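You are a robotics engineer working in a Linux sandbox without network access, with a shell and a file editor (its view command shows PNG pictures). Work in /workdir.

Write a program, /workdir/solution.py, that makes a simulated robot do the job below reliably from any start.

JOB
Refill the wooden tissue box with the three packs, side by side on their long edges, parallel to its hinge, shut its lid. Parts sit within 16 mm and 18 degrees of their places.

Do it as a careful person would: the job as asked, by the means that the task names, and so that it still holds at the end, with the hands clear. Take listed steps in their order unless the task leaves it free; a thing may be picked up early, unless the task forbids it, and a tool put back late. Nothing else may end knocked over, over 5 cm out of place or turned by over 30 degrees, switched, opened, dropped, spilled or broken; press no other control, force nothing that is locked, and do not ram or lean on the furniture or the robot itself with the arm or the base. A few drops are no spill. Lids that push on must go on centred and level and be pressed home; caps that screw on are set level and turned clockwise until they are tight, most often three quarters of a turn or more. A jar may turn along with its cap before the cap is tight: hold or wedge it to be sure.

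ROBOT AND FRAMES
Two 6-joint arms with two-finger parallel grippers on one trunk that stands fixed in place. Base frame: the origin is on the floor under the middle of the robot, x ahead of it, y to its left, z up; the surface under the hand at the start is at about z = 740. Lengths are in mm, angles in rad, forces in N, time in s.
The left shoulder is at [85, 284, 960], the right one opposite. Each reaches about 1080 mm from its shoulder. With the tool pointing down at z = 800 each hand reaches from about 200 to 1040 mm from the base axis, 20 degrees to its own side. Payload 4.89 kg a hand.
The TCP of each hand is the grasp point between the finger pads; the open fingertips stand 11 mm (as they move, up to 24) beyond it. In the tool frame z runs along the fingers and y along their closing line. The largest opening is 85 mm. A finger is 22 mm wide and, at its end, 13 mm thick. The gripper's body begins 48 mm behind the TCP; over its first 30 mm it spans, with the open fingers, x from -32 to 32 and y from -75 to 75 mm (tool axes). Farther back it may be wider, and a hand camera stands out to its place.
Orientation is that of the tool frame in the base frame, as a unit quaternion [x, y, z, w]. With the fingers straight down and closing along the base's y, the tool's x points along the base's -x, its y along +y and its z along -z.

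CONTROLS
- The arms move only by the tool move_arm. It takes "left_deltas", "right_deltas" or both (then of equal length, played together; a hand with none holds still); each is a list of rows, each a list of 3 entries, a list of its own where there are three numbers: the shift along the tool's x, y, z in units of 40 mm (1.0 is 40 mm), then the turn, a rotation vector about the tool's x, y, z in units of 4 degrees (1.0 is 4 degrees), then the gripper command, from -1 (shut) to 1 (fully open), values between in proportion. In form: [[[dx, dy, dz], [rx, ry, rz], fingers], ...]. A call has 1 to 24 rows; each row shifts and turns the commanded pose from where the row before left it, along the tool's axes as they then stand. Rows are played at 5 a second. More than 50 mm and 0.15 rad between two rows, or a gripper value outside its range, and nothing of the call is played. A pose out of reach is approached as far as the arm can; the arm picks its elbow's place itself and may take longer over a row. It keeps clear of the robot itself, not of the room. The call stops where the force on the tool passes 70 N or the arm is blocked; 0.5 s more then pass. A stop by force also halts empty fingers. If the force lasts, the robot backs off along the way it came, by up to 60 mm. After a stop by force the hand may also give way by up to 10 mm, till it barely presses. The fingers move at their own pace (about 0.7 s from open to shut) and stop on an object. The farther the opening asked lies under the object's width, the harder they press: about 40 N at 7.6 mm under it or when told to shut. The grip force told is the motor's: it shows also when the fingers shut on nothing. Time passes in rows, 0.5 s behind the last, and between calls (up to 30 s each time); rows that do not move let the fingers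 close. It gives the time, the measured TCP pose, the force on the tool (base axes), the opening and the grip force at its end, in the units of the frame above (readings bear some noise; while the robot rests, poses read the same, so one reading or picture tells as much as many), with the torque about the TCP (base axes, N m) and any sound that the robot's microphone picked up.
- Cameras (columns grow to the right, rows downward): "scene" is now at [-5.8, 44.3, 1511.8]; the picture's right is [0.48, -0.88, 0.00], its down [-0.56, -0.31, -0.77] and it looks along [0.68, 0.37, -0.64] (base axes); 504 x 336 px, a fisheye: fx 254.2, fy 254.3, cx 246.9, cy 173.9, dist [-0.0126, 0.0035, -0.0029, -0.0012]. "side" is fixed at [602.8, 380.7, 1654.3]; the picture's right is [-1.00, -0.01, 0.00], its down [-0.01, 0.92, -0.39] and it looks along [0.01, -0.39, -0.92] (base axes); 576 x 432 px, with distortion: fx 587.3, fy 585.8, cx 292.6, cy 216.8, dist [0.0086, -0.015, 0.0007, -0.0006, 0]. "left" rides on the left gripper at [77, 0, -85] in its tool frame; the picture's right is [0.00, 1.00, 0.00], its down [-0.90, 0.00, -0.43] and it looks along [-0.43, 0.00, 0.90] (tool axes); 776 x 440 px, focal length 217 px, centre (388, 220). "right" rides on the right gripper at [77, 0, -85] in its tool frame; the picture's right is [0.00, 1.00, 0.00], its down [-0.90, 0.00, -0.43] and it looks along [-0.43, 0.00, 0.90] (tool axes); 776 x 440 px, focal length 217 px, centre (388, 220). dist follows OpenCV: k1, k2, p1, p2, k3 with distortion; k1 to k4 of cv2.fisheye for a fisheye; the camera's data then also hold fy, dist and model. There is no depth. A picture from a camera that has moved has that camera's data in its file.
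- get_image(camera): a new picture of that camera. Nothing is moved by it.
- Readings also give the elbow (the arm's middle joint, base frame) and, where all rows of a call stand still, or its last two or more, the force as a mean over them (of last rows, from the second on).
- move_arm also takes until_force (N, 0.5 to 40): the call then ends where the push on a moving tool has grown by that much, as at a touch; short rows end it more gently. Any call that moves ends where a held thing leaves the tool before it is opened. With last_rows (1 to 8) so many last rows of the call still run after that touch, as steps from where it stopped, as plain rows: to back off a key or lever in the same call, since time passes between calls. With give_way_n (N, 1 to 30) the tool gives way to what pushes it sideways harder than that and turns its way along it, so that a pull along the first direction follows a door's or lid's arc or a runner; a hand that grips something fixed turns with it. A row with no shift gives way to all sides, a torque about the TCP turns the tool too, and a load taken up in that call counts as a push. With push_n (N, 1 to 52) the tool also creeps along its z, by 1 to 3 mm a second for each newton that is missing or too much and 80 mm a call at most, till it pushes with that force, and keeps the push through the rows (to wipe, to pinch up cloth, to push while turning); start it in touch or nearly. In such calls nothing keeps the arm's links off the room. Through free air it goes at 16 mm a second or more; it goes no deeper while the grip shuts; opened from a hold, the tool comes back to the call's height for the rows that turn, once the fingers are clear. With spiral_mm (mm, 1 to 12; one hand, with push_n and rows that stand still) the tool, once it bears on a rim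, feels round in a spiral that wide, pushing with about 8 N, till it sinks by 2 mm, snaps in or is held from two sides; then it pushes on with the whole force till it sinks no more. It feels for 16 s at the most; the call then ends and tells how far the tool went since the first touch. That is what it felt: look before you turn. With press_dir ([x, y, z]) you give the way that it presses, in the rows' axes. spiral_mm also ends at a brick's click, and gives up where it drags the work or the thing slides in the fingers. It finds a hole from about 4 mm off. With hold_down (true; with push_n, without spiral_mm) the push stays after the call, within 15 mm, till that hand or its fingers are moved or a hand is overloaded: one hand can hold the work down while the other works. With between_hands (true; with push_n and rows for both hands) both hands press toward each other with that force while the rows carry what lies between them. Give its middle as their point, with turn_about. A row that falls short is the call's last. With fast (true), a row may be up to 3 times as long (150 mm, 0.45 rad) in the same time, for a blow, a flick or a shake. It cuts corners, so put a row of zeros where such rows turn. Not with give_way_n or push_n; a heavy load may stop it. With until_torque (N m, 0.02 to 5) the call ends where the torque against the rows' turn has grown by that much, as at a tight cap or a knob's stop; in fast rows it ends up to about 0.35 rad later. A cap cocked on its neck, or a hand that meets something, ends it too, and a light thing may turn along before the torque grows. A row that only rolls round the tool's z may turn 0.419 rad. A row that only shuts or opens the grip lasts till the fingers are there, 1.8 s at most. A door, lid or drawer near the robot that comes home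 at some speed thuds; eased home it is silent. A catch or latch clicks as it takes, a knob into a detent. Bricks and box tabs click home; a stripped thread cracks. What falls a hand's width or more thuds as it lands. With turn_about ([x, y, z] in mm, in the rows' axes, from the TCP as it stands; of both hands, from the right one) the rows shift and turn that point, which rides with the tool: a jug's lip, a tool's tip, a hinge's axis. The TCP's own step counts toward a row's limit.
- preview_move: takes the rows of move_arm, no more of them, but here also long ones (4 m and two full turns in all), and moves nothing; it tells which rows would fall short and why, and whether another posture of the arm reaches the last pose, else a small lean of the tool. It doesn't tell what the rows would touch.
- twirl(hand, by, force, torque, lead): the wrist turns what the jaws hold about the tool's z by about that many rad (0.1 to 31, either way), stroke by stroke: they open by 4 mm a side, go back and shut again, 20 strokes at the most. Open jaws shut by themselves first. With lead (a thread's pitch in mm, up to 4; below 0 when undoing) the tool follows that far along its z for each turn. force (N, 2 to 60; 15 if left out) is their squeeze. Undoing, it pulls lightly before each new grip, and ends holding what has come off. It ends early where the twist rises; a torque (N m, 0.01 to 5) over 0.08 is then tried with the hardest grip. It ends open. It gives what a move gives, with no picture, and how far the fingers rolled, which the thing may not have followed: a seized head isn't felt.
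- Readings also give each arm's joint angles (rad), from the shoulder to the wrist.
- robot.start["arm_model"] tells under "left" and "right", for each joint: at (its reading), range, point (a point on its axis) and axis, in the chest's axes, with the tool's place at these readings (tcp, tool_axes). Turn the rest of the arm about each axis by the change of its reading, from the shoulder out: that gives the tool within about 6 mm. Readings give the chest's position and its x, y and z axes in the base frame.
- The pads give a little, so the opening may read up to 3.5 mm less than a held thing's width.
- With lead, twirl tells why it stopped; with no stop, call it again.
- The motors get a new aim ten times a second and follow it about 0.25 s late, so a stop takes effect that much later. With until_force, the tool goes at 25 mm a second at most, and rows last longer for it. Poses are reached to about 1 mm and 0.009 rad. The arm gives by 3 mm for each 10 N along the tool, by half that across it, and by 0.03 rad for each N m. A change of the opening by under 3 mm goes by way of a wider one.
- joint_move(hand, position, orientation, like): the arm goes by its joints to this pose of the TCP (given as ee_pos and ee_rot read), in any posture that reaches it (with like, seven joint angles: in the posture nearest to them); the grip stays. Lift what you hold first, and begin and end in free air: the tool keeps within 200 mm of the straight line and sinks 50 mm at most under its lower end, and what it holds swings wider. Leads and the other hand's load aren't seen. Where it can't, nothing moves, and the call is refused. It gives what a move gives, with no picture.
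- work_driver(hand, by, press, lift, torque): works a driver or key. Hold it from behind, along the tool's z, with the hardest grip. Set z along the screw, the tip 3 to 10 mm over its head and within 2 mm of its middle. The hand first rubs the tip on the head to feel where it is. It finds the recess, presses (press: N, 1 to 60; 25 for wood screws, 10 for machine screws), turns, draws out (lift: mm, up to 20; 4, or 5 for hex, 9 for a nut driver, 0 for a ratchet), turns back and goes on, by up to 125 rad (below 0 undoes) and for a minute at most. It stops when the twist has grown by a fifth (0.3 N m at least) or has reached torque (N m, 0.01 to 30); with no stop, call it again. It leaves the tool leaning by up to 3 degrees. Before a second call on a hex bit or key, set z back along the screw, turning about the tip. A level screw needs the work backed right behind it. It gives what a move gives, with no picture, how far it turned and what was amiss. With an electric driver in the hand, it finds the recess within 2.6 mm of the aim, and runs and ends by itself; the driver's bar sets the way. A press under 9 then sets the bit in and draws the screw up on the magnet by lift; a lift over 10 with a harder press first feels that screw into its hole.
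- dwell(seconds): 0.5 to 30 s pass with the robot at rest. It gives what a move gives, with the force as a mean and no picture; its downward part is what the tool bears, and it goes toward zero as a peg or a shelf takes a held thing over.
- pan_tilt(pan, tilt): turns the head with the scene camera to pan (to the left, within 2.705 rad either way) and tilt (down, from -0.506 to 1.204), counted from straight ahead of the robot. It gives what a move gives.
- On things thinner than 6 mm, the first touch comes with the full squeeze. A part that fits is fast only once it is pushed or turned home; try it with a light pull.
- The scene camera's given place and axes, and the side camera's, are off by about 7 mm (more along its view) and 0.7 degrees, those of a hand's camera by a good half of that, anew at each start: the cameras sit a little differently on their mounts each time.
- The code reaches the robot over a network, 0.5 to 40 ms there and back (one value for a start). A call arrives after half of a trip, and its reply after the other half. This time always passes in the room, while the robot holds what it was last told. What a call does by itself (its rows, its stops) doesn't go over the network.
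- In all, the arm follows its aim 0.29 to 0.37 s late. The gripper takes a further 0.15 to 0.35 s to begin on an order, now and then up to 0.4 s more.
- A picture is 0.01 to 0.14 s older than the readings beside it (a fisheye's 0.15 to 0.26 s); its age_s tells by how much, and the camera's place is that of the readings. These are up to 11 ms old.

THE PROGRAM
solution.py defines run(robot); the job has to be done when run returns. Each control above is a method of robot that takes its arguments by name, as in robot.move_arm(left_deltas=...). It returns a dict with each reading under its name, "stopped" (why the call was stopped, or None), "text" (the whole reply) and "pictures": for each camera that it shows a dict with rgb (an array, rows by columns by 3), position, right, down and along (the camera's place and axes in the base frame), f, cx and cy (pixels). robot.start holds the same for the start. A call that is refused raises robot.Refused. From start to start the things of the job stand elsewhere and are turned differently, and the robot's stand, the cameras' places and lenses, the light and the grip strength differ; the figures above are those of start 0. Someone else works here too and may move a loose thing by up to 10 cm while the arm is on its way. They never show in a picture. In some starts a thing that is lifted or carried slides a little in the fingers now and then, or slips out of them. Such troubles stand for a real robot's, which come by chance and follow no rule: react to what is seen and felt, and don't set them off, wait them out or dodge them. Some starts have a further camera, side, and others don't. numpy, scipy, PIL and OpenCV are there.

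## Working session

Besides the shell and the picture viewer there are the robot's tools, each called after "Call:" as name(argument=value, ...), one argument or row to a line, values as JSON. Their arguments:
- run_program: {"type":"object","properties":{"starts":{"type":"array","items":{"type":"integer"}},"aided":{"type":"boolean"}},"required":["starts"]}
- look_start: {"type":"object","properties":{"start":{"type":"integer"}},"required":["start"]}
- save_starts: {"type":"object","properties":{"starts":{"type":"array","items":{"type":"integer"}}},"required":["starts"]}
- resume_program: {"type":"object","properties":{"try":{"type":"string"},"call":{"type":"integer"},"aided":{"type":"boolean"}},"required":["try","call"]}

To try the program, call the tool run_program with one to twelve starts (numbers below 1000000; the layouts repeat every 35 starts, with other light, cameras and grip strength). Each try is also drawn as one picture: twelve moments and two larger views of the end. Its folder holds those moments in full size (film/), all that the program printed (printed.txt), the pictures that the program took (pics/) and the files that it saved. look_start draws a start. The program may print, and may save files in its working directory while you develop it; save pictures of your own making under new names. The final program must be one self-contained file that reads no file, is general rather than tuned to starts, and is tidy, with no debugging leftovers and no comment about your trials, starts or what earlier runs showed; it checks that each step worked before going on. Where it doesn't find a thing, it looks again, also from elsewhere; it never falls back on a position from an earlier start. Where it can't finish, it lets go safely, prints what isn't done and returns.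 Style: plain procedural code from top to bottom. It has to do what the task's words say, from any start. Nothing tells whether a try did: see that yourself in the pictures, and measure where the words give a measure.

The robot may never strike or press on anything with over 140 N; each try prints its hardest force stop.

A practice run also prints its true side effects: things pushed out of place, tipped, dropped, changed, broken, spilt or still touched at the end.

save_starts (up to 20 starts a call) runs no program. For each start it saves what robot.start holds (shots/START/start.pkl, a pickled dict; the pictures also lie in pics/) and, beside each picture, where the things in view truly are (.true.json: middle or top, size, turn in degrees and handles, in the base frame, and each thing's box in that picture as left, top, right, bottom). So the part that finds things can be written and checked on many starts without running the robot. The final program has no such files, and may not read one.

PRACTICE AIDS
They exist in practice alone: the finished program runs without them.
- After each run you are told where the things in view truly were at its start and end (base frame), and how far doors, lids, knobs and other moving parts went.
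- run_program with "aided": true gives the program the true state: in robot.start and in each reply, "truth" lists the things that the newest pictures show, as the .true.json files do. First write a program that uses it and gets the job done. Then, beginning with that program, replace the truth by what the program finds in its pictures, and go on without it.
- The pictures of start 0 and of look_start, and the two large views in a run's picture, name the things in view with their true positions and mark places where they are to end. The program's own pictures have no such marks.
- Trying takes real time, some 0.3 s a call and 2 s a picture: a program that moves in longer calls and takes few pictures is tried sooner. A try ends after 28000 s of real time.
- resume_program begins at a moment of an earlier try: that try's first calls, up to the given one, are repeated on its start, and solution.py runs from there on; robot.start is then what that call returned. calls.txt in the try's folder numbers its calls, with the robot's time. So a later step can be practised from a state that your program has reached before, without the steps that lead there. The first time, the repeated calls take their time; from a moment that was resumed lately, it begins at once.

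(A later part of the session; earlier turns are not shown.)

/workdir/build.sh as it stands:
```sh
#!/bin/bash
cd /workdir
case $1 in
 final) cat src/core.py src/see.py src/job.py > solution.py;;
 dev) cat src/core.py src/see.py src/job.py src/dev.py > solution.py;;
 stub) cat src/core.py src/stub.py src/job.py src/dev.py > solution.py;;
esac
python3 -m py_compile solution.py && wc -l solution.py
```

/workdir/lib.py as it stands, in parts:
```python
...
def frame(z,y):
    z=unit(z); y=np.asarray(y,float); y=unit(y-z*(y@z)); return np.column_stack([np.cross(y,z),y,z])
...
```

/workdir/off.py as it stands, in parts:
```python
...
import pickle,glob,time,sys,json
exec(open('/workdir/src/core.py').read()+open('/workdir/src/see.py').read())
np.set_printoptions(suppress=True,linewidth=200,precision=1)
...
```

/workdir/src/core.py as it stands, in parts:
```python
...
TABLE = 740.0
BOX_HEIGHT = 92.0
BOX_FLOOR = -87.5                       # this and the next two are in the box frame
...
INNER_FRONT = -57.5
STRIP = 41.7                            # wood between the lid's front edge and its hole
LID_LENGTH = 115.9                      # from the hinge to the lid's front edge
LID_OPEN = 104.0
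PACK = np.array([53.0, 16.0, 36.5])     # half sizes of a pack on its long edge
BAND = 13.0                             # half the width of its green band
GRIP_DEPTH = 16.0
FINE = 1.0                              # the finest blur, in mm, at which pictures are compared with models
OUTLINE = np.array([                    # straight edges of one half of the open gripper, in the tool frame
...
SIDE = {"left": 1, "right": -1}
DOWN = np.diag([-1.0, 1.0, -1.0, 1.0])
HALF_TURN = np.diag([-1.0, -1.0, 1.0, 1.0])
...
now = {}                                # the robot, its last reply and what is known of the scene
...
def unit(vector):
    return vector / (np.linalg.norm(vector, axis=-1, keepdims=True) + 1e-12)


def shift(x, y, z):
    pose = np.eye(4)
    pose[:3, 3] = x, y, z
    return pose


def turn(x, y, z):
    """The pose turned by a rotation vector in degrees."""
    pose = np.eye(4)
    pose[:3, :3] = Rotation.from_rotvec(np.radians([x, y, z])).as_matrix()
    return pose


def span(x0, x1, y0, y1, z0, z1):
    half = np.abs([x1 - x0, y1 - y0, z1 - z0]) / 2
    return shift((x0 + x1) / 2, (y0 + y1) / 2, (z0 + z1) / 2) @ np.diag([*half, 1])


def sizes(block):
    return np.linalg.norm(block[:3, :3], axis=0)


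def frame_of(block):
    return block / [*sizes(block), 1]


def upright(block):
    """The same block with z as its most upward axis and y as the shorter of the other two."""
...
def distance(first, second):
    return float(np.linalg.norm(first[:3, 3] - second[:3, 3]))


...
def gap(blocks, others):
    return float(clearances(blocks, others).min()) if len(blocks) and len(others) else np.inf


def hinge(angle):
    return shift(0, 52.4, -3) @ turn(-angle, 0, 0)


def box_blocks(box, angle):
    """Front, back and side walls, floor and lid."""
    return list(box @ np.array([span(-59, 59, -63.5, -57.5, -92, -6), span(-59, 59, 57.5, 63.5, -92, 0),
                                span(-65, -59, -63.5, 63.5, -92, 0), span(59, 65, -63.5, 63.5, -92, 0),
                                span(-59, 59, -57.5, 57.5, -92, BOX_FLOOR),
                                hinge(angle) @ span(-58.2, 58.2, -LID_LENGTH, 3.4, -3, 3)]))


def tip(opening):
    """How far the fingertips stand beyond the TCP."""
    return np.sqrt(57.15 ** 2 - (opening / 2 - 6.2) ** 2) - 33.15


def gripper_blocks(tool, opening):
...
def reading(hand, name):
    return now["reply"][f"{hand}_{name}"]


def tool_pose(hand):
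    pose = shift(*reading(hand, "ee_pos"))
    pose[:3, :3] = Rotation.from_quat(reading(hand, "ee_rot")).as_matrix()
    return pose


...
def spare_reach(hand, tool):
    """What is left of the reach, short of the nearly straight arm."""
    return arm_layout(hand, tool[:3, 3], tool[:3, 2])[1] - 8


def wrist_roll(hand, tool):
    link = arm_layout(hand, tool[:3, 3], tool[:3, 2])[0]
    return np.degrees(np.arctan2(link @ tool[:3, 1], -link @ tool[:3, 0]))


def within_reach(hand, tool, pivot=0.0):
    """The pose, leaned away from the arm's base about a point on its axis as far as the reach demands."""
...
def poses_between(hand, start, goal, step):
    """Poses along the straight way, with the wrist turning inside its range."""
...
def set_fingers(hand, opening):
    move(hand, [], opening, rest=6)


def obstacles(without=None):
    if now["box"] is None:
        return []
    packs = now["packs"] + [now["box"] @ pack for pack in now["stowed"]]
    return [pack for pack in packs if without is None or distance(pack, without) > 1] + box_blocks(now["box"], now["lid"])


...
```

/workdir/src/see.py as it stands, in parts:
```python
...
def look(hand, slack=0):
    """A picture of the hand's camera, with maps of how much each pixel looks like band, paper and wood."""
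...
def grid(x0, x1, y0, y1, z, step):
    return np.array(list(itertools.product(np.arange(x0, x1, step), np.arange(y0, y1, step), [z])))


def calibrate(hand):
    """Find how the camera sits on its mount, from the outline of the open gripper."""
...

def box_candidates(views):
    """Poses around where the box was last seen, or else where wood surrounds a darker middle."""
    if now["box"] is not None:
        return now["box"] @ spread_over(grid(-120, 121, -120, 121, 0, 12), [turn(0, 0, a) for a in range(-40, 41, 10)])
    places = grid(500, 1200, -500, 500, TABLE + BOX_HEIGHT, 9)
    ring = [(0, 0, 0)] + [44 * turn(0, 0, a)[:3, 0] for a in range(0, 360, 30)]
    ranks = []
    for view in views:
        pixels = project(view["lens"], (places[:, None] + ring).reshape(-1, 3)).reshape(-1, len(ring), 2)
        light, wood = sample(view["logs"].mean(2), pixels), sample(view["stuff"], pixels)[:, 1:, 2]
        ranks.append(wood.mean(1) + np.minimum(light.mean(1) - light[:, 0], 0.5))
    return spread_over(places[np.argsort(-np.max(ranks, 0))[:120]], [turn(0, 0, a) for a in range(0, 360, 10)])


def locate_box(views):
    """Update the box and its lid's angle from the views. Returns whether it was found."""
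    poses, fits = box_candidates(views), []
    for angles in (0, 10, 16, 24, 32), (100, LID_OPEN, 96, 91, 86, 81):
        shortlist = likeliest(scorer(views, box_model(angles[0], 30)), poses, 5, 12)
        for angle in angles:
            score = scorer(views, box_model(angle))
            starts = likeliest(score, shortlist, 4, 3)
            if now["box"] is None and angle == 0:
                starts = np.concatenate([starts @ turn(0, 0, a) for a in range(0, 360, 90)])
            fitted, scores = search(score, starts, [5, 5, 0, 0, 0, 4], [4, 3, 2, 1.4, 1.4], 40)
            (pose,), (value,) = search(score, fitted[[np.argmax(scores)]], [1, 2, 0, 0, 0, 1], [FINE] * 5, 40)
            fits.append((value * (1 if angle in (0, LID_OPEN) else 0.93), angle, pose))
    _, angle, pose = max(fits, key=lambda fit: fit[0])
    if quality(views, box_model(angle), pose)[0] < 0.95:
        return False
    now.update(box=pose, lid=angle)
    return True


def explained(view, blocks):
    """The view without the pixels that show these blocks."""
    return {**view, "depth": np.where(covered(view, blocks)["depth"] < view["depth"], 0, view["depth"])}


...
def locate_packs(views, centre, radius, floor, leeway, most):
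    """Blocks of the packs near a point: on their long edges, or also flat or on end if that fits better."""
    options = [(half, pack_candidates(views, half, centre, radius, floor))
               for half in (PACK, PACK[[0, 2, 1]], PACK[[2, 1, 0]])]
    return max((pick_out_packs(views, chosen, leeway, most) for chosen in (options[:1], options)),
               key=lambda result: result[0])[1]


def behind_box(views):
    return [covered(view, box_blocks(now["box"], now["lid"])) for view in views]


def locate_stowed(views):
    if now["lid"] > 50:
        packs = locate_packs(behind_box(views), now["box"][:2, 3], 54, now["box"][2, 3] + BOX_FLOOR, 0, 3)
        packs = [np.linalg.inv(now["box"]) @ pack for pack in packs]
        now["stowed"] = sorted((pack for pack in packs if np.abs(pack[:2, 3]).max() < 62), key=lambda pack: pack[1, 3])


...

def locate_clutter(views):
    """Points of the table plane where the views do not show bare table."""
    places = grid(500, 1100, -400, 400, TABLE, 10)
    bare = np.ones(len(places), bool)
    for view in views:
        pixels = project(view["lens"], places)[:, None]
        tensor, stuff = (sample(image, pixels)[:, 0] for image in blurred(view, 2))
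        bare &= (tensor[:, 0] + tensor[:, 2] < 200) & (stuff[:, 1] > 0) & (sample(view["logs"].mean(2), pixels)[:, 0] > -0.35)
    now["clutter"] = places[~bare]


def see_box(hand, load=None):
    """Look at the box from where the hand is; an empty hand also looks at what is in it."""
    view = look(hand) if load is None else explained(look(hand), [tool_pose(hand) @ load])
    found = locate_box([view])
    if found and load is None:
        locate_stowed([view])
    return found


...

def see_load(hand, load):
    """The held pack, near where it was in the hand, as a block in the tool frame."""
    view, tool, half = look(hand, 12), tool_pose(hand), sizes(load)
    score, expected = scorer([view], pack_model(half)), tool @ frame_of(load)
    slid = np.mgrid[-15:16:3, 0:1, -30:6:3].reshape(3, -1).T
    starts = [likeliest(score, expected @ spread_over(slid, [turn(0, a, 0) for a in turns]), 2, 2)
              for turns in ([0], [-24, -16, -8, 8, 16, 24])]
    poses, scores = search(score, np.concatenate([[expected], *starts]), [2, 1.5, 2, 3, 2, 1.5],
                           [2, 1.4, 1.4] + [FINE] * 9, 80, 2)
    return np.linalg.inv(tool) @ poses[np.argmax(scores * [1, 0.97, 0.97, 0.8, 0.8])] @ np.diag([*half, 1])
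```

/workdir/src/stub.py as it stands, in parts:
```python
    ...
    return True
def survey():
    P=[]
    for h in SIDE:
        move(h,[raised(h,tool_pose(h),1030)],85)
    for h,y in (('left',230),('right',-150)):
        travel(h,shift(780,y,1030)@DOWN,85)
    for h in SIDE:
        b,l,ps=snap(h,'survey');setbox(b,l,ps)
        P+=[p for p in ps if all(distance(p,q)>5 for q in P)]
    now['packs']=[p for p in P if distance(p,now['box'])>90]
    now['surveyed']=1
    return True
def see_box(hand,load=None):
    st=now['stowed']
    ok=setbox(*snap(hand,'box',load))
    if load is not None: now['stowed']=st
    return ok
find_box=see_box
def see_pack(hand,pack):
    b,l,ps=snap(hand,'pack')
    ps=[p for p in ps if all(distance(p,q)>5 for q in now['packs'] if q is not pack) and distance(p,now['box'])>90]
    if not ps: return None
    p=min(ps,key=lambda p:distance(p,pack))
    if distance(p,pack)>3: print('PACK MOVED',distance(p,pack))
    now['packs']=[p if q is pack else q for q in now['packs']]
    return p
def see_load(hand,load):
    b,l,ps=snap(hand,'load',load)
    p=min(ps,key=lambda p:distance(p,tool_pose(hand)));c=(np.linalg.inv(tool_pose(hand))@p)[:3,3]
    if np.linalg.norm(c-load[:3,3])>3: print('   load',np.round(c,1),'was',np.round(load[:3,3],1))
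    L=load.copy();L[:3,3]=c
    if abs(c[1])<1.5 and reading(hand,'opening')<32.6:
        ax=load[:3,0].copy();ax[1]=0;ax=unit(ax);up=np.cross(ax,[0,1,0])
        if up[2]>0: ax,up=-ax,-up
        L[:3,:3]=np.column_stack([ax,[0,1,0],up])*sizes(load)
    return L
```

```bash
cd /workdir && cp src/job.py src/job_old.py && python3 - <<'E'
s=open('src/core.py').read()
s=s.replace("GRIP_DEPTH = 16.0\n","GRIP_DEPTH = 20.0\nSQUEEZE = 9.0                           # how far under a pack's width the fingers are sent\n")
old=s[s.index("def obstacles"):]
new='''def known_packs():
    return now["packs"] + [now["box"] @ pack for pack in now["stowed"]]


def obstacles(without=None):
    if now["box"] is None:
        return []
    packs = [pack for pack in known_packs() if without is None or distance(pack, without) > 1]
    return packs + box_blocks(now["box"], now["lid"])


def raised(hand, tool, height):
    return within_reach(hand, shift(0, 0, max(0, height - tool[2, 3])) @ tool)


def travel(hand, goal, opening, load=None):
    """Go up, across at the lowest clear height, and down to the goal. The load is a block in the tool frame."""
    start = tool_pose(hand)
    in_the_way = obstacles() + [span(0, 2000, -1000, 1000, TABLE, TABLE + BOX_HEIGHT)]
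    sideways = unit(np.cross(goal[:3, 3] - start[:3, 3], [0, 0, 1]))
    for height, swerve in itertools.product(np.arange(max(start[2, 3], goal[2, 3]), 1200, 15), (0, 70, -70, 140, -140)):
        way = [raised(hand, start, height), raised(hand, goal, height)]
        if swerve:
            direct = poses_between(hand, *way, 25)
            way.insert(1, shift(*swerve * sideways) @ direct[len(direct) // 2])
            if not 700 < way[1][0, 3] < 950 or spare_reach(hand, way[1]) < 0:
                continue
        poses = way[:1] + [pose for leg in zip(way, way[1:]) for pose in poses_between(hand, *leg, 25)]
        swept = [block for pose in poses for block in gripper_blocks(pose, opening) + ([] if load is None else [pose @ load])]
        if height > 1045 or gap(swept, in_the_way) > 12:
            break
    return move(hand, way + [goal], opening)


def let_go(hand, opening, lift=60):
    set_fingers(hand, opening)
    move(hand, [raised(hand, tool_pose(hand), min(tool_pose(hand)[2, 3] + lift, 1040))], opening, step=15)


def park(hand):
    travel(hand, shift(520, 520 * SIDE[hand], 1030) @ DOWN, 85)


def use(hand):
    """Give the hand the table to itself."""
    other, = set(SIDE) - {hand}
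    if abs(tool_pose(other)[1, 3]) < 480:
        park(other)
    return hand
'''
s=s.replace(old,new)
open('src/core.py','w').write(s)

s=open('src/see.py').read()
s=s.replace('''def box_candidates(views):
    """Poses around where the box was last seen, or else where wood surrounds a darker middle."""
    if now["box"] is not None:
''','''def box_candidates(views, anywhere):
    """Poses around where the box was last seen, or wherever wood surrounds a darker middle."""
    if not anywhere:
''')
s=s.replace('''def locate_box(views):''','''def locate_box(views, anywhere=False):''').replace("box_candidates(views), []","box_candidates(views, anywhere), []").replace('''if now["box"] is None and angle == 0:''','''if anywhere and angle == 0:''')
old=s[s.index("def see_box"):s.index("def see_load")]
new='''def survey():
    """Look over the table with both hands, from more places till all is found. Returns whether the box was."""
    box_seen, now["packs"] = False, []
    for x, y in (780, 40), (860, -70), (700, 140), (860, 180):
        goals = {hand: within_reach(hand, shift(x, y + 190 * side, 1030) @ DOWN) for hand, side in SIDE.items()}
        for hand in sorted(SIDE, key=lambda h: SIDE[h] * (tool_pose(h) - goals[h])[1, 3]):
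            travel(hand, goals[hand], 85)
        views = [look(hand) for hand in SIDE]
        if now["clutter"] is None:
            locate_clutter(views)
        box_seen = box_seen or now["box"] is not None and locate_box(views) or locate_box(views, anywhere=True)
        if box_seen:
            seen = locate_loose(views, (830, 0), 450)
            now["packs"] = (seen + [pack for pack in now["packs"] if gap([pack], seen) > -8])[:3 - len(now["stowed"])]
            if len(known_packs()) == 3:
                break
    return box_seen


def see_box(hand, load=None):
    """Look at the box from where the hand is; an empty hand also looks at what is in it."""
    view = look(hand) if load is None else explained(look(hand), [tool_pose(hand) @ load])
    found = locate_box([view])
    if found and load is None:
        locate_stowed([view])
    return found


def see_pack(hand, pack):
    """Look at the pack and its neighbours. Returns the pack that is nearest to its last place, or None."""
    if over_box(pack):
        seen = [now["box"] @ other for other in now["stowed"]] if see_box(hand) else []
    else:
        seen = locate_loose([look(hand)], pack[:2, 3], 135)
        unseen = [other for other in now["packs"] if other is not pack and gap([other], seen) > -8]
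        now["packs"] = (seen + sorted(unseen, key=lambda other: -distance(other, pack)))[:3 - len(now["stowed"])]
    return min(seen, key=lambda other: distance(other, pack), default=None)


'''
s=s.replace(old,new)
old=s[s.index("def locate_stowed"):s.index("def locate_clutter")]
new='''def over_box(pack):
    return np.abs((np.linalg.inv(now["box"]) @ pack)[:2, 3]).max() < 66


def locate_stowed(views):
    """Update the packs in the open box, as blocks in its frame, the front one first."""
    if now["lid"] > 50:
        packs = locate_packs(behind_box(views), now["box"][:2, 3], 54, now["box"][2, 3] + BOX_FLOOR, 0, 3)
        now["stowed"] = sorted((np.linalg.inv(now["box"]) @ pack for pack in packs if over_box(pack)),
                               key=lambda pack: pack[1, 3])


def locate_loose(views, centre, radius):
    stowed = [now["box"] @ pack for pack in now["stowed"]]
    views = [explained(view, stowed) for view in behind_box(views)]
    return [pack for pack in locate_packs(views, centre, radius, TABLE + 2, 1, 3 - len(stowed)) if not over_box(pack)]


'''
s=s.replace(old,new)
open('src/see.py','w').write(s)
E
cat > src/job.py <<'E'


# ---------------------------------------------------------------- the lid

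def at_lid_edge(angle, lean, opening, depth, inward=0.0):
    """Tool pose in the box frame: the front pad at the lid's front edge, its tip that deep beyond it."""
    corner = hinge(angle) @ [0, -LID_LENGTH, -3, 1]
    return (shift(*corner[:3]) @ shift(0, inward, 0) @ turn(-lean, 0, 0) @ DOWN
            @ shift(0, opening / 2, depth - tip(opening)))


def lid_tool(hand, *edge):
    """The same pose in the base frame, the hand the way round that suits its wrist."""
    flip = HALF_TURN if abs(wrist_roll(hand, now["box"] @ DOWN)) > 90 else np.eye(4)
    return within_reach(hand, now["box"] @ at_lid_edge(*edge) @ flip, pivot=5)


def box_stayed(before):
    return distance(before, now["box"]) < 12 and before[:3, 0] @ now["box"][:3, 0] > 0.98


def approach_box(hand, *edge):
    """Bring the empty hand to a pose over the box and measure the box from there, following it if it has moved."""
    for _ in range(4):
        before = now["box"]
        arrived = travel(use(hand), lid_tool(hand, *edge), edge[2])
        if not see_box(hand):
            if not survey():
                return False
        elif arrived and box_stayed(before):
            return True
    return False


def inspect_box(hand):
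    return approach_box(hand, 0, 0, 60, -130, -25)


def straddle_strip(hand, depth):
    """One finger goes before the shut lid, the other into its hole."""
    return (approach_box(hand, 0, 8, 56, -55, -7) and now["lid"] < 60
            and move(hand, [lid_tool(hand, 0, 8, 56, -14, -7)], 56, step=15)
            and move(hand, [lid_tool(hand, 0, 8, 56, depth, -7)], 56, step=5, until_force=4))


def pinch_lightly(hand):
    """Hold the strip so lightly that it swivels between the pads and the box stays down. Returns the opening."""
    opening = STRIP - 1.15
    for _ in range(12):
        set_fingers(hand, opening)
        move(hand, [], opening, rest=4)
        force = reading(hand, "gripper_force")
        if 1.5 <= force <= 4.3:
            return opening
        opening += np.clip((force - 3) / 9, -0.3, 0.6)
        set_fingers(hand, 50)
    return None


def slide_box(hand, by):
    """Slide the shut box over the table by the strip of its lid, and keep count of how far it went."""
    if straddle_strip(hand, -1):
        before = now["box"]
        move(hand, [within_reach(hand, shift(*by) @ tool_pose(hand), pivot=5)], STRIP + 1, step=3)
        now["box"] = shift(*by) @ before
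        let_go(hand, 56)
        see_box(hand)
        now["slid"] += (now["box"] - before)[:3, 3]
    else:
        let_go(hand, 56)


def on_lid_arc(hand, angle):
    return lid_tool(hand, angle, 8, 41, 14, np.clip((angle - 20) * 0.15, 0, 3))


def raise_lid(hand):
    """Lift the shut lid by its strip, then push it on with the front finger."""
    opening = pinch_lightly(hand) if straddle_strip(hand, 14) else None
    if opening is None:
        return let_go(hand, 56)
    for start, end in (0, 12), (12, 36), (36, 63):
        way = [on_lid_arc(hand, angle) for angle in range(start + 3, end + 1, 3)]
        while way and not move(hand, way, opening, rest=0):
            way = way[1 + int(np.argmin([distance(pose, tool_pose(hand)) for pose in way])):]
        now["reply"] = now["robot"].dwell(seconds=1)
        if not -1.45 < reading(hand, "mean force")[2] < 3:      # the box is coming along, or the lid is stuck
            move(hand, [on_lid_arc(hand, angle) for angle in range(end - 3, -1, -3)], opening)
            return let_go(hand, 56)
    move(hand, [lid_tool(hand, 63, 8, 20, 14, 3)], 20, rest=3)
    move(hand, [lid_tool(hand, a, (102 - a) / 5, 20, 14, 1) for a in range(66, 103, 3)], 20)
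    now["lid"] = LID_OPEN
    let_go(hand, 26, 40)


def push_lid_back(hand):
    """Push the standing lid on to its stop."""
    angle = now["lid"]
    travel(hand, lid_tool(hand, angle, 0, 40, -25, -16), 40)
    if move(hand, [lid_tool(hand, angle, 0, 40, 14, -16)], 40, step=6, until_force=3):
        move(hand, [lid_tool(hand, a, 0, 40, 14, -2) for a in np.linspace(angle, LID_OPEN, 6)], 40, step=5)
        move(hand, [lid_tool(hand, LID_OPEN, 0, 40, 14, -10)], 40, step=5)
    let_go(hand, 40, 40)


def lower_lid(hand):
    """Draw the lid over by its top edge and let it down against the front finger."""
    angle = now["lid"]
    travel(hand, lid_tool(hand, angle, 0, 26, -25, -10), 26)
    if move(hand, [lid_tool(hand, angle, 0, 26, 16, -10)], 26, step=6, until_force=3):
        move(hand, [lid_tool(hand, a, 0, 22, 17, -10 + (angle - a) / 5) for a in np.linspace(angle, 62, 14)], 22)
        move(hand, [lid_tool(hand, 60, 0, 56, 15, 0)], 56, step=6)
        arc = [(a, np.interp(a, [10, 25, 60], [0, -6, 0]), 56, np.interp(a, [0, 20, 60], [3, 9, 14]),
                np.interp(a, [0, 16, 30], [9, 2, 1])) for a in [*range(56, 20, -4), *np.linspace(20, 0, 13)]]
        move(hand, [lid_tool(hand, *edge) for edge in arc], 56, rest=5)
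        move(hand, [shift(*-5 * now["box"][:3, 1]) @ tool_pose(hand)], 56, step=2)
        now["lid"] = 0.0
    let_go(hand, 56)


def shut_lid(hand):
    for _ in range(3):
        if now["lid"] > 60:
            lower_lid(use(hand))
        if inspect_box(hand) and now["lid"] < 3:
            return True
    return False


# ---------------------------------------------------------------- the packs

def in_box(middle, bottom, lean):
    """Pack pose in the box frame, tipped toward the front about its lower front edge."""
    return shift(0, middle - PACK[1], bottom) @ turn(lean, 0, 0) @ shift(0, PACK[1], PACK[2])


def reach_at_box(hand, hold=None):
    """The spare reach over all poses in which a pack goes in; hold is the tool in the pack's frame."""
    if hold is None:
        hold = shift(0, 0, PACK[2] - GRIP_DEPTH + tip(2 * PACK[1])) @ DOWN
    poses = in_box(-34, 8, 0), in_box(-18, 8, 0), in_box(6, BOX_FLOOR, 12), in_box(4, -70, 9)
    return min(spare_reach(hand, now["box"] @ pose @ hold) for pose in poses)


def box_hand():
    return max(SIDE, key=lambda hand: min(reach_at_box(hand), 25) + (hand == "right"))


def on_long_edge(pack):
    return np.allclose(sizes(pack), PACK, atol=1)


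def seated(pack):
    """Whether a block in the box frame stands on its long edge on the floor, along the hinge."""
    return on_long_edge(pack) and np.abs(np.diag(frame_of(pack))).min() > 0.98 and pack[2, 3] < BOX_FLOOR + PACK[2] + 6


def free_to():
    """How far from the front wall, in the box frame, there is room for the next pack."""
    return min([pack[1, 3] - np.abs(pack[1, :3]).sum() for pack in now["stowed"]], default=20)


def grasp_on(pack, offset, pitch, roll, depth):
    """Tool pose that grips the pack across its y, from above."""
    half = sizes(pack)
    back = tip(2 * half[1]) - depth + 8 * abs(np.sin(np.radians(pitch)))
    return frame_of(pack) @ shift(offset, 0, half[2]) @ turn(roll, 0, 0) @ turn(0, pitch, 0) @ shift(0, 0, back) @ DOWN


def best_turn(hand, hold):
    """The pack looks alike after a half turn: the hold, of these two, that suits the arm at the box."""
    def trouble(option):
        wrist = abs(wrist_roll(hand, now["box"] @ option))
        return wrist / 10 + 100 * (wrist > 160) + 20 * max(0, -reach_at_box(hand, option))
    return min((hold, HALF_TURN @ hold), key=trouble)


def grasp_options(pack, for_box):
    """Costs, offsets, pitches, rolls and depths. A fallen pack is taken aslant at one end, to be turned up."""
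    if on_long_edge(pack):
        rolls = range(-6, 7, 6) if for_box else range(-24, 25, 6)
        pitches = range(-18, 19, 6) if for_box else range(-30, 31, 6)
        return [(abs(offset) / 8 + abs(pitch) / 4 + abs(roll) / 3 + less, offset, pitch, roll, GRIP_DEPTH - less)
                for offset, pitch, roll, less in itertools.product((0, -15, 15, -30, 30), pitches, rolls, (0, 8))]
    return [] if for_box else [(abs(pitch - 42) / 6 + abs(roll) / 3, end * (sizes(pack)[0] - 12), end * pitch, roll, 28)
                               for end, pitch, roll in itertools.product((1, -1), range(24, 61, 6), (0, -6, 6))]


def plan_grasp(hand, pack, for_box):
    """The cheapest clear grasp as (cost, tool, opening), or None. For the box it must also allow stowing."""
    others, width, best = obstacles(without=pack) + [span(0, 2000, -1000, 1000, 0, TABLE + 2)], 2 * sizes(pack)[1], None
    for cost, offset, pitch, roll, depth in sorted(grasp_options(pack, for_box)):
        if best and cost >= best[0]:
            break
        tool = grasp_on(pack, offset, pitch, roll, depth)
        if spare_reach(hand, shift(0, 0, 20) @ tool) < 0:
            continue
        hold = np.linalg.inv(frame_of(pack)) @ grasp_on(pack, offset, pitch, 0, depth)
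        if for_box and max(reach_at_box(hand, hold), reach_at_box(hand, HALF_TURN @ hold)) < -4:
            continue
        for flip, extra in itertools.product((np.eye(4), HALF_TURN), (28, 18, 10)):
            opening = min(85, width + extra)
            wrist = abs(wrist_roll(hand, tool @ flip))
            room = min(gap(gripper_blocks(pose @ flip, opening), others) for pose in (tool, raised(hand, tool, 890)))
            total = cost + wrist / 60 + (28 - extra) / 6 + 4 * max(0, 4 - room)
            if wrist < 160 and room > -6 and (best is None or total < best[0]):
                best = total, tool @ flip, opening
    return best


def squeeze(load):
    return 2 * sizes(load)[1] - SQUEEZE


def holding(hand, load):
    return abs(reading(hand, "opening") - 2 * sizes(load)[1]) < 5 and reading(hand, "gripper_force") > 8


def overlap(load):
    """How far the fingertips reach down the held pack."""
    return sizes(load)[2] - (np.linalg.inv(frame_of(load)) @ [0, 0, tip(2 * sizes(load)[1]), 1])[2]


def lower_onto(hand, tool, load):
    """Lower the held pack till it touches, at about this tool pose, and let go."""
    move(hand, [shift(0, 0, 25) @ tool], squeeze(load), step=15)
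    move(hand, [shift(0, 0, -12) @ tool], squeeze(load), step=4, until_force=3)
    if holding(hand, load) and not over_box(tool):
        now["packs"].append(upright(tool_pose(hand) @ load))
    let_go(hand, min(85, 2 * sizes(load)[1] + 22), 80)


def pick(hand, pack, for_box):
    """Grip the pack and lift it. Returns it as a block in the tool frame, or None with the hand empty."""
    for attempt in range(5):
        plan = None if pack is None else plan_grasp(hand, pack, for_box)
        if plan is None:
            return None
        _, tool, opening = plan
        above = within_reach(hand, tool @ shift(0, 0, -70))
        if attempt and distance(above, tool_pose(hand)) < 25 and above[:3, 1] @ tool_pose(hand)[:3, 1] > 0.97:
            break
        travel(hand, above, opening)
        pack = see_pack(hand, pack)
    else:
        return None
    move(hand, [tool @ shift(0, 0, -36)], opening, step=15)
    if move(hand, [tool], opening, step=5, until_force=5):
        set_fingers(hand, squeeze(pack))
    if holding(hand, pack):
        now["packs"] = [other for other in now["packs"] if other is not pack]
        now["stowed"] = [other for other in now["stowed"] if distance(now["box"] @ other, pack) > 1]
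        load = np.linalg.inv(tool_pose(hand)) @ pack
        move(hand, [raised(hand, tool_pose(hand), tool[2, 3] + 100)], squeeze(load), step=20)
        if holding(hand, load):
            load = see_load(hand, load)
            if overlap(load) > 7:
                return load
            lower_onto(hand, frame_of(pack) @ np.linalg.inv(frame_of(load)), load)
            return None
    let_go(hand, opening)
    return None


def lowest(pose, hold, others):
    """The tool pose with the pack sunk from there until the fingers come near something or it meets the floor."""
    while (pose @ [0, -PACK[1], -PACK[2], 1])[2] > BOX_FLOOR - 2:
        tool = shift(0, 0, -1) @ pose @ hold
        if gap(gripper_blocks(tool, 2 * PACK[1]) + gripper_blocks(tool, 2 * PACK[1] + 6), others) < 3.5:
            break
        pose = shift(0, 0, -1) @ pose
    return pose @ hold


def carry_to_box(hand, load):
    """Bring the held pack over the front of the box and measure both. Returns the load, or None if that failed."""
    for rise in 20, 20, 60, 20, 110, 20, 20:
        before, hold = now["box"], best_turn(hand, np.linalg.inv(frame_of(load)))
        above = now["box"] @ in_box((INNER_FRONT + free_to()) / 2, rise, 0) @ hold
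        arrived = travel(hand, within_reach(hand, above, 60), squeeze(load), load)
        if not holding(hand, load):
            return None
        load = see_load(hand, load)
        if see_box(hand, load) and arrived and box_stayed(before) and rise == 20:
            return load
    return None


def stow(hand, load):
    """Put the held pack in at the front and move it toward the hinge, as far as its turn asks."""
    for _ in range(4):
        load = carry_to_box(hand, load)
        if load is None or now["lid"] < 99:
            return False
        hold = best_turn(hand, np.linalg.inv(frame_of(load)))
        if reach_at_box(hand, hold) < -12:
            return False
        box, count, entry = now["box"], len(now["stowed"]), (INNER_FRONT + free_to()) / 2
        others = box_blocks(np.eye(4), now["lid"])[:4] + now["stowed"]
        inside = box @ (lowest(in_box(entry, -30, 0), hold, others) if count else in_box(entry, -30, 0) @ hold)
        if move(hand, [box @ in_box(entry, 8, 0) @ hold], squeeze(load), step=10):
            move(hand, [inside], squeeze(load), step=5, until_force=4)
        if not holding(hand, load):
            return False
        if distance(tool_pose(hand), inside) < 14:
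            break
        move(hand, [raised(hand, tool_pose(hand), box[2, 3] + 100)], squeeze(load), step=15)
    else:
        return False
    if count == 0:
        move(hand, [box @ in_box(6, -62, 12) @ hold], squeeze(load), step=8)
        move(hand, [box @ lowest(in_box(6, -62, 12), hold, others)], squeeze(load), step=4, until_force=3)
    elif count == 1:
        pushed = others[:4] + [in_box(20, BOX_FLOOR, 0) @ np.diag([*PACK * [1, 2, 1], 1])]
        way = [box @ lowest(in_box(entry + part * (4 - entry), -35, 9 * min(1, 1.3 * part)), hold, pushed)
               for part in np.linspace(0.1, 1, 10)]
        move(hand, way, squeeze(load), step=5, until_force=6)
    let_go(hand, 42, 70)
    return True


def set_down(hand, load):
    """Stand the held pack on a bare part of the table that this hand and the one at the box both reach."""
    if not on_long_edge(load):
        load = min((load @ turn(0, angle, 0) for angle in (90, -90)), key=lambda turned: turned[2, 2])
    half, hold, others = sizes(load), np.linalg.inv(frame_of(load)), obstacles()
    places = grid(720, 930, -260, 261, TABLE + half[2], 20)
    bare = np.linalg.norm(places[:, None, :2] - now["clutter"][:, :2], axis=2).min(1, initial=80)
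    costs = 8 * (80 - bare) + np.linalg.norm(places - tool_pose(hand)[:3, 3], axis=1) / 4
    options = []
    for cost, place in sorted(zip(costs, places.tolist())):
        if options and cost > min(options)[0]:
            break
        short = max(0, 10 - spare_reach(box_hand(), shift(*place[:2], 840) @ DOWN))
        for yaw in range(0, 360, 30):
            pose = shift(*place) @ turn(0, 0, yaw)
            tool, wrist = pose @ hold, abs(wrist_roll(hand, pose @ hold))
            room = gap(gripper_blocks(tool, 85) + gripper_blocks(pose @ shift(0, 0, 30) @ DOWN, 60)
                       + [pose @ np.diag([*half, 1])], others)
            trouble = short + max(0, 25 - room) + max(0, wrist - 150) + max(0, -spare_reach(hand, shift(0, 0, 40) @ tool))
            options.append((cost + 20 * trouble + wrist / 10, tool.tolist()))
    tool = np.array(min(options)[1])
    travel(hand, within_reach(hand, shift(0, 0, 105) @ tool), squeeze(load), load)
    if holding(hand, load):
        lower_onto(hand, tool, load)


def packs_to_move():
    """Packs that lie badly in the box or block its front come first, then those on the table."""
    wrong = [pack for pack in now["stowed"] if not seated(pack)]
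    if not wrong and free_to() - INNER_FRONT < 2 * PACK[1] + 4:
        wrong = now["stowed"][:1]
    return [now["box"] @ pack for pack in wrong] or now["packs"]


def move_a_pack():
    """Take the handiest pack to the box, or to where it can be taken better. Returns False if none can be taken."""
    packs = packs_to_move()
    plans = [(plan[0] + 30 * (not for_box) + 2 * (hand != box_hand()), index, hand, for_box)
             for index, hand, for_box in itertools.product(range(len(packs)), SIDE, (True, False))
             if (plan := plan_grasp(hand, packs[index], for_box))]
    if not plans:
        return False
    _, index, hand, for_box = min(plans)
    load = pick(use(hand), packs[index], for_box)
    if load is not None and not (for_box and stow(hand, load)) and holding(hand, load):
        set_down(hand, load)
    return True


# ---------------------------------------------------------------- the job

def refill():
    """Open the box and fill it, looking at it before every step. Returns what went wrong, or None."""
    idle = 0
    for _ in range(25):
        hand = box_hand()
        if not inspect_box(hand):
            return "the tissue box was not found"
        if hand != box_hand():
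            continue
        if reach_at_box(hand) < -3:
            if shut_lid(hand):
                slide_box(hand, unit([1, 1, 0] * ([60, 420 * SIDE[hand], 0] - now["box"][:3, 3])) * (5 - reach_at_box(hand)))
        elif now["lid"] < 60:
            raise_lid(hand)
        elif len(now["stowed"]) == 3 and all(map(seated, now["stowed"])):
            return None
        elif now["lid"] < 99:
            push_lid_back(hand)
        else:
            if idle or len(known_packs()) != 3:
                survey()
            idle = 0 if move_a_pack() else idle + 1
            if idle == 3:
                return "no further pack could be found and gripped"
    return "the lid did not open" if now["lid"] < 99 else "the packs did not go in"


def work():
    """Returns what is not done, or None."""
    for hand in SIDE:
        calibrate(hand)
    if not survey():
        return "the tissue box was not found, so it is not refilled"
    trouble = refill()
    if trouble:
        return f"{sum(map(seated, now['stowed']))} of 3 packs are in place and the job is not finished: {trouble}"
    hand = box_hand()
    if not shut_lid(hand):
        return "the packs are in, but the lid is not shut"
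    for _ in range(2):
        if np.linalg.norm(now["slid"]) > 15:
            slide_box(hand, -now["slid"])
    return None


def run(robot):
    now.update(robot=robot, reply=robot.start, mount={hand: np.eye(4) for hand in SIDE}, box=None, lid=0.0,
               packs=[], stowed=[], clutter=None, slid=np.zeros(3))
    try:
        missing = work()
        for hand in SIDE:
            park(hand)
    except robot.Refused as refusal:
        missing = f"the robot refused a move: {refusal}"
    print(f"Not done: {missing}." if missing else "Done: the three packs are in the box and its lid is shut.")
E
cat > src/dev.py <<'E'


import pickle, sys, time
def _brief(things):
    out='';box=None
    for t in things:
        if t['name']=='wooden tissue box':
            out+=f" box({t['centre'][0]:.0f},{t['centre'][1]:.0f},{t['centre'][2]:.0f},{t['yaw']:.0f},t{t['tilt']})";box=shift(*t['centre'][:2],832)@turn(0,0,t['yaw']);yaw=t['yaw']
        if t['name']=='tissue box lid': out+=f" lid {t['now']}"
    for t in things:
        if t['name']=='tissue pack':
            c=None if box is None else (np.linalg.inv(box)@[*t['centre'],1])[:3]
            if c is not None and max(abs(c[:2]))<70: out+=f" in({c[0]:.0f},{c[1]:.0f},{t['centre'][2]:.0f},{(t['yaw']-yaw+90)%180-90:.0f},t{t['tilt']})"
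            else: out+=f" p({t['centre'][0]:.0f},{t['centre'][1]:.0f},{t['centre'][2]:.0f},{t['yaw']:.0f},t{t['tilt']})"
    return out
def _log(*a):
    with open('log.txt','a') as fh: _print(*a,file=fh)
_move=move
def move(hand,goals,opening,*a,**k):
    ok=_move(hand,goals,opening,*a,**k)
    r=now['reply'];p=tool_pose(hand)
    f=sys._getframe(1);name=f.f_code.co_name
    if name in('travel','set_fingers','let_go'): name=f.f_back.f_code.co_name+'.'+name
    err=distance(p,goals[-1]) if len(goals) else 0
    _log(f"{r['time']:6.1f} {hand[0]} {name:24s} {np.round(p[:3,3]).astype(int)} e{err:.1f} o{reading(hand,'opening')}/{reading(hand,'gripper_force')} F{np.linalg.norm(reading(hand,'contact_force')):.1f}"+_brief(r.get('truth',[])),'' if ok else 'STOP '+r['stopped'][11:70],r.get('heard',''))
    return ok
_print=print
def print(*a,**k):
    _print(*a);_log(*a)
class _Robot:
    def __init__(s,r): s.r=r
    def __getattr__(s,n): return getattr(s.r,n)
    def get_image(s,camera):
        r=s.r.get_image(camera=camera);now['n']=now.get('n',0)+1
        f=sys._getframe(2);tag=f.f_code.co_name
        if tag.startswith('<'): tag=f.f_back.f_code.co_name
        pic=dict(r['pictures'][camera]);pic['rgb']=cv2.imencode('.png',pic['rgb'])[1]
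        now['truth']=r.get('truth',[])
        pickle.dump(dict(pic=pic,truth=r.get('truth'),hand=camera,tool=tool_pose(camera),opening=reading(camera,'opening'),tag=tag,load=f.f_locals.get('load'),pack=f.f_locals.get('pack'),
            state={k:now[k] for k in('box','lid','packs','stowed','mount')}),open(f'v{now["n"]:03d}_{tag}.pkl','wb'))
        return r
def _b(b,frame=None):
    F=frame_of(b);return f"({b[0,3]:.0f},{b[1,3]:.0f},{b[2,3]:.0f},{(np.degrees(np.arctan2(F[1,0],F[0,0]))+90)%180-90:.0f},t{np.degrees(np.arccos(min(1,abs(F[2,2])))):.0f},h{2*sizes(b)[2]:.0f})"
def _err(b):
    T=[t for t in now.get('truth',[]) if t['name']=='tissue pack']
    if not T: return ''
    e=min(np.linalg.norm(b[:3,3]-t['centre']) for t in T);return f" e{e:.1f}"+(' ERR' if e>4.5 else '')
def _wrap(name):
    g=globals()[name]
    def w(*a,**k):
        t=time.process_time();r=g(*a,**k);t=time.process_time()-t
        if name=='see_load': s=_b(r)+f" overlap {overlap(r):.1f}"+_err(tool_pose(a[0])@r)
        elif name=='see_pack': s='NONE' if r is None else _b(r)+_err(r)+' all '+' '.join(map(_b,now['packs']))
        else:
            s=f"{r} "+('' if now['box'] is None else _b(now['box'])[:-8]+f") lid {now['lid']} in "+' '.join(map(_b,now['stowed'])))
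            for x in now.get('truth',[]):
                if x['name']=='wooden tissue box' and now['box'] is not None:
                    e=np.linalg.norm(now['box'][:2,3]-x['centre'][:2]);s+=f" e{e:.1f}"+(' ERR' if e>3.5 else '')
            if name=='survey': s+=' loose '+' '.join(map(_b,now['packs']))
        _log(f"   v{now['n']} {name} {t:.0f}s",s);return r
    globals()[name]=w
for _n in('see_load','see_pack','see_box','survey'): _wrap(_n)
_pick=pick
def pick(hand,pack,for_box):
    _log('   PICK',hand,_b(pack),for_box);return _pick(hand,pack,for_box)
_run=run
def run(robot):
    _run(_Robot(robot))
E
./build.sh dev; cat > t7.py <<'E'
exec(open('off.py').read());exec(open('src/job.py').read())
for depth in (8,12,16,20):
    hold=shift(0,0,PACK[2]-depth+tip(32))@DOWN;W=box_blocks(np.eye(4),104)
    print(depth,[round(gap(gripper_blocks(p@hold,o),W[5:]),1) for p,o in ((in_box(-19,8,0),32),(in_box(-19,-30,0),32),(in_box(-6,-46,6),32),(in_box(6,-62,12),32),(in_box(6,-88,12),42),(in_box(4,-65,9),42))],
       [round((lowest(p,hold,o)@np.linalg.inv(hold)@[0,-16,-36.5,1])[2],1) for p,o in ((in_box(6,-62,12),W[:4]),(in_box(-34,-30,0),W[:4]),(in_box(4,-35,9),W[:4]+[in_box(20, BOX_FLOOR, 0) @ np.diag([*PACK * [1, 2, 1], 1])]))])
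E
python3 t7.py
```

```text
1166 solution.py
8 [25.2, 16.0, 14.8, 15.0, 8.7, 8.3] [np.float64(-86.0), np.float64(-67.0), np.float64(-80.0)]
12 [24.3, 15.1, 13.4, 13.3, 7.0, 6.7] [np.float64(-83.0), np.float64(-63.0), np.float64(-76.0)]
16 [23.3, 14.1, 12.1, 11.5, 5.2, 5.2] [np.float64(-79.0), np.float64(-59.0), np.float64(-72.0)]
20 [22.3, 13.1, 10.7, 9.7, 3.5, 3.6] [np.float64(-75.0), np.float64(-55.0), np.float64(-68.0)]
```

```bash
cd /workdir && sed -i 's/^GRIP_DEPTH = 20.0/GRIP_DEPTH = 18.0/' src/core.py && cat > t7.py <<'E'
exec(open('off.py').read());exec(open('src/job.py').read())
for depth in (18,):
  hold=shift(0,0,PACK[2]-depth+tip(32))@DOWN;W=box_blocks(np.eye(4),104)
  for lean in (8,10,12,14):
    out=[]
    for mid in (2,4,6,8,10,12):
        t=lowest(in_box(mid,-62,lean),hold,W[:4]);out.append((mid,int((t@np.linalg.inv(hold)@[0,-16,-36.5,1])[2]),round(gap(gripper_blocks(t,42),W[5:]),1)))
    print(lean,out)
E
python3 t7.py
```

```text
8 [(2, -80, 0.3), (4, -80, -1.7), (6, -80, -3.6), (8, -88, -7.5), (10, -90, -9.9), (12, -90, -11.9)]
10 [(2, -78, 5.7), (4, -78, 3.7), (6, -78, 1.8), (8, -78, -0.2), (10, -82, -3.1), (12, -90, -6.9)]
12 [(2, -77, 10.9), (4, -77, 8.9), (6, -77, 7.0), (8, -77, 5.1), (10, -77, 3.1), (12, -77, 1.2)]
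14 [(2, -70, 17.6), (4, -75, 14.4), (6, -75, 12.5), (8, -75, 10.5), (10, -75, 8.6), (12, -75, 6.7)]
```

```bash
cd /workdir && sed -i 's/in_box(6, -62, 12)/in_box(7, -62, 12)/g' src/job.py && ./build.sh dev
```

```text
1166 solution.py
```

Call:
run_program(
  starts=[35,36,37,38],
  aided=true,
)

```text
start 35: the program ran to its end; ended at 226 s after 96 calls; force stops 0; side effects: none; picture: runs/017_start35/film.png
truly, at the start (base frame, mm): wooden tissue box middle [707.0, -25.0, 786.0], turned -32.0 degrees; tissue pack middle [607.0, 205.0, 776.0], turned 100.0 degrees; tissue pack middle [768.0, 177.0, 780.0], turned -85.0 degrees; tissue pack middle [834.0, 184.0, 780.0], turned -85.0 degrees; tissue box lid middle [704.0, -29.0, 829.0], turned to -0.0 degrees (shut 0.0, open 104.0); red checked tea towel middle [740.0, 538.0, 759.0]
truly, at the end (base frame, mm): wooden tissue box middle [712.0, -17.0, 786.0], turned -32.0 degrees; tissue pack middle [732.0, 14.0, 781.0], turned -31.0 degrees; tissue pack middle [713.0, -12.0, 781.0], turned 149.0 degrees; tissue pack middle [693.0, -43.0, 781.0], turned -30.0 degrees; red checked tea towel middle [740.0, 538.0, 759.0]; yellow dish cloth middle [796.0, -414.0, 762.0]; bamboo linen crate middle [800.0, -440.0, 765.0], turned -90.0 degrees
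truly, parts that move: tissue box lid turns from 0 (shut) to 104 (open) degrees: -0 at the start, -0 to 104 on the way, -0 at the end
Done: the three packs are in the box and its lid is shut.

start 36: the program ran to its end; ended at 1657 s after 619 calls; force stops 0; side effects: none; picture: runs/017_start36/film.png
truly, at the start (base frame, mm): wooden tissue box middle [792.0, -107.0, 786.0], turned -116.0 degrees; tissue pack middle [715.0, 109.0, 780.0], turned -87.0 degrees; tissue pack middle [781.0, 112.0, 780.0], turned -87.0 degrees; tissue pack middle [865.0, 103.0, 780.0], turned 94.0 degrees; tissue box lid middle [788.0, -105.0, 829.0], turned to -0.0 degrees (shut 0.0, open 104.0); red checked tea towel middle [790.0, 438.0, 759.0]; blue stock tray middle [781.0, 112.0, 748.0], turned -88.0 degrees; pale divider middle [1003.0, 310.0, 774.0], turned -90.0 degrees; dark end board middle [1035.0, 310.0, 782.0], turned -90.0 degrees; yellow dish cloth middle [846.0, -514.0, 762.0]
truly, at the end (base frame, mm): wooden tissue box middle [827.0, -122.0, 786.0], turned -117.0 degrees; tissue pack middle [862.0, -142.0, 781.0], turned -117.0 degrees; tissue pack middle [834.0, -126.0, 781.0], turned -117.0 degrees; tissue pack middle [790.0, -102.0, 781.0], turned 63.0 degrees; red checked tea towel middle [790.0, 438.0, 759.0]; yellow dish cloth middle [846.0, -514.0, 762.0]; bamboo linen crate middle [850.0, -540.0, 765.0], turned -90.0 degrees
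truly, parts that move: tissue box lid turns from 0 (shut) to 104 (open) degrees: -0 at the start, -0 to 104 on the way, 104 at the end
Not done: 2 of 3 packs are in place and the job is not finished: the packs did not go in.

start 37: the program ran to its end; ended at 217 s after 94 calls; force stops 0; side effects: none; picture: runs/017_start37/film.png
truly, at the start (base frame, mm): wooden tissue box middle [745.0, -174.0, 786.0], turned -175.0 degrees; tissue pack middle [678.0, 51.0, 780.0], turned -81.0 degrees; tissue pack middle [743.0, 61.0, 780.0], turned -81.0 degrees; tissue pack middle [934.0, 29.0, 776.0], turned -56.0 degrees; tissue box lid middle [745.0, -170.0, 829.0], turned to -0.0 degrees (shut 0.0, open 104.0); red checked tea towel middle [740.0, 388.0, 759.0]; blue stock tray middle [743.0, 61.0, 748.0], turned -81.0 degrees
truly, at the end (base frame, mm): wooden tissue box middle [746.0, -181.0, 786.0], turned -173.0 degrees; tissue pack middle [749.0, -217.0, 781.0], turned -174.0 degrees; tissue pack middle [746.0, -182.0, 781.0], turned -173.0 degrees; tissue pack middle [741.0, -143.0, 781.0], turned 7.0 degrees; red checked tea towel middle [740.0, 388.0, 759.0]; yellow dish cloth middle [796.0, -564.0, 762.0]; bamboo linen crate middle [800.0, -590.0, 765.0], turned -90.0 degrees
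truly, parts that move: tissue box lid turns from 0 (shut) to 104 (open) degrees: -0 at the start, -0 to 104 on the way, -0 at the end
Done: the three packs are in the box and its lid is shut.

start 38: the program ran to its end; ended at 409 s after 169 calls; force stops 0; side effects: none; picture: runs/017_start38/film.png
truly, at the start (base frame, mm): wooden tissue box middle [882.0, -151.0, 786.0], turned 76.0 degrees; tissue pack middle [828.0, -16.0, 776.0], turned 151.0 degrees; tissue pack middle [905.0, 120.0, 780.0], turned -90.0 degrees; tissue pack middle [942.0, 250.0, 776.0], turned 0.0 degrees; tissue box lid middle [886.0, -152.0, 829.0], turned to -0.0 degrees (shut 0.0, open 104.0)
truly, at the end (base frame, mm): wooden tissue box middle [860.0, -149.0, 786.0], turned 76.0 degrees; tissue pack middle [818.0, -143.0, 781.0], turned -104.0 degrees; tissue pack middle [882.0, -154.0, 781.0], turned 76.0 degrees; tissue pack middle [850.0, -149.0, 781.0], turned 76.0 degrees
truly, parts that move: tissue box lid turns from 0 (shut) to 104 (open) degrees: -0 at the start, -0 to 104 on the way, -0 at the end
Done: the three packs are in the box and its lid is shut.
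```

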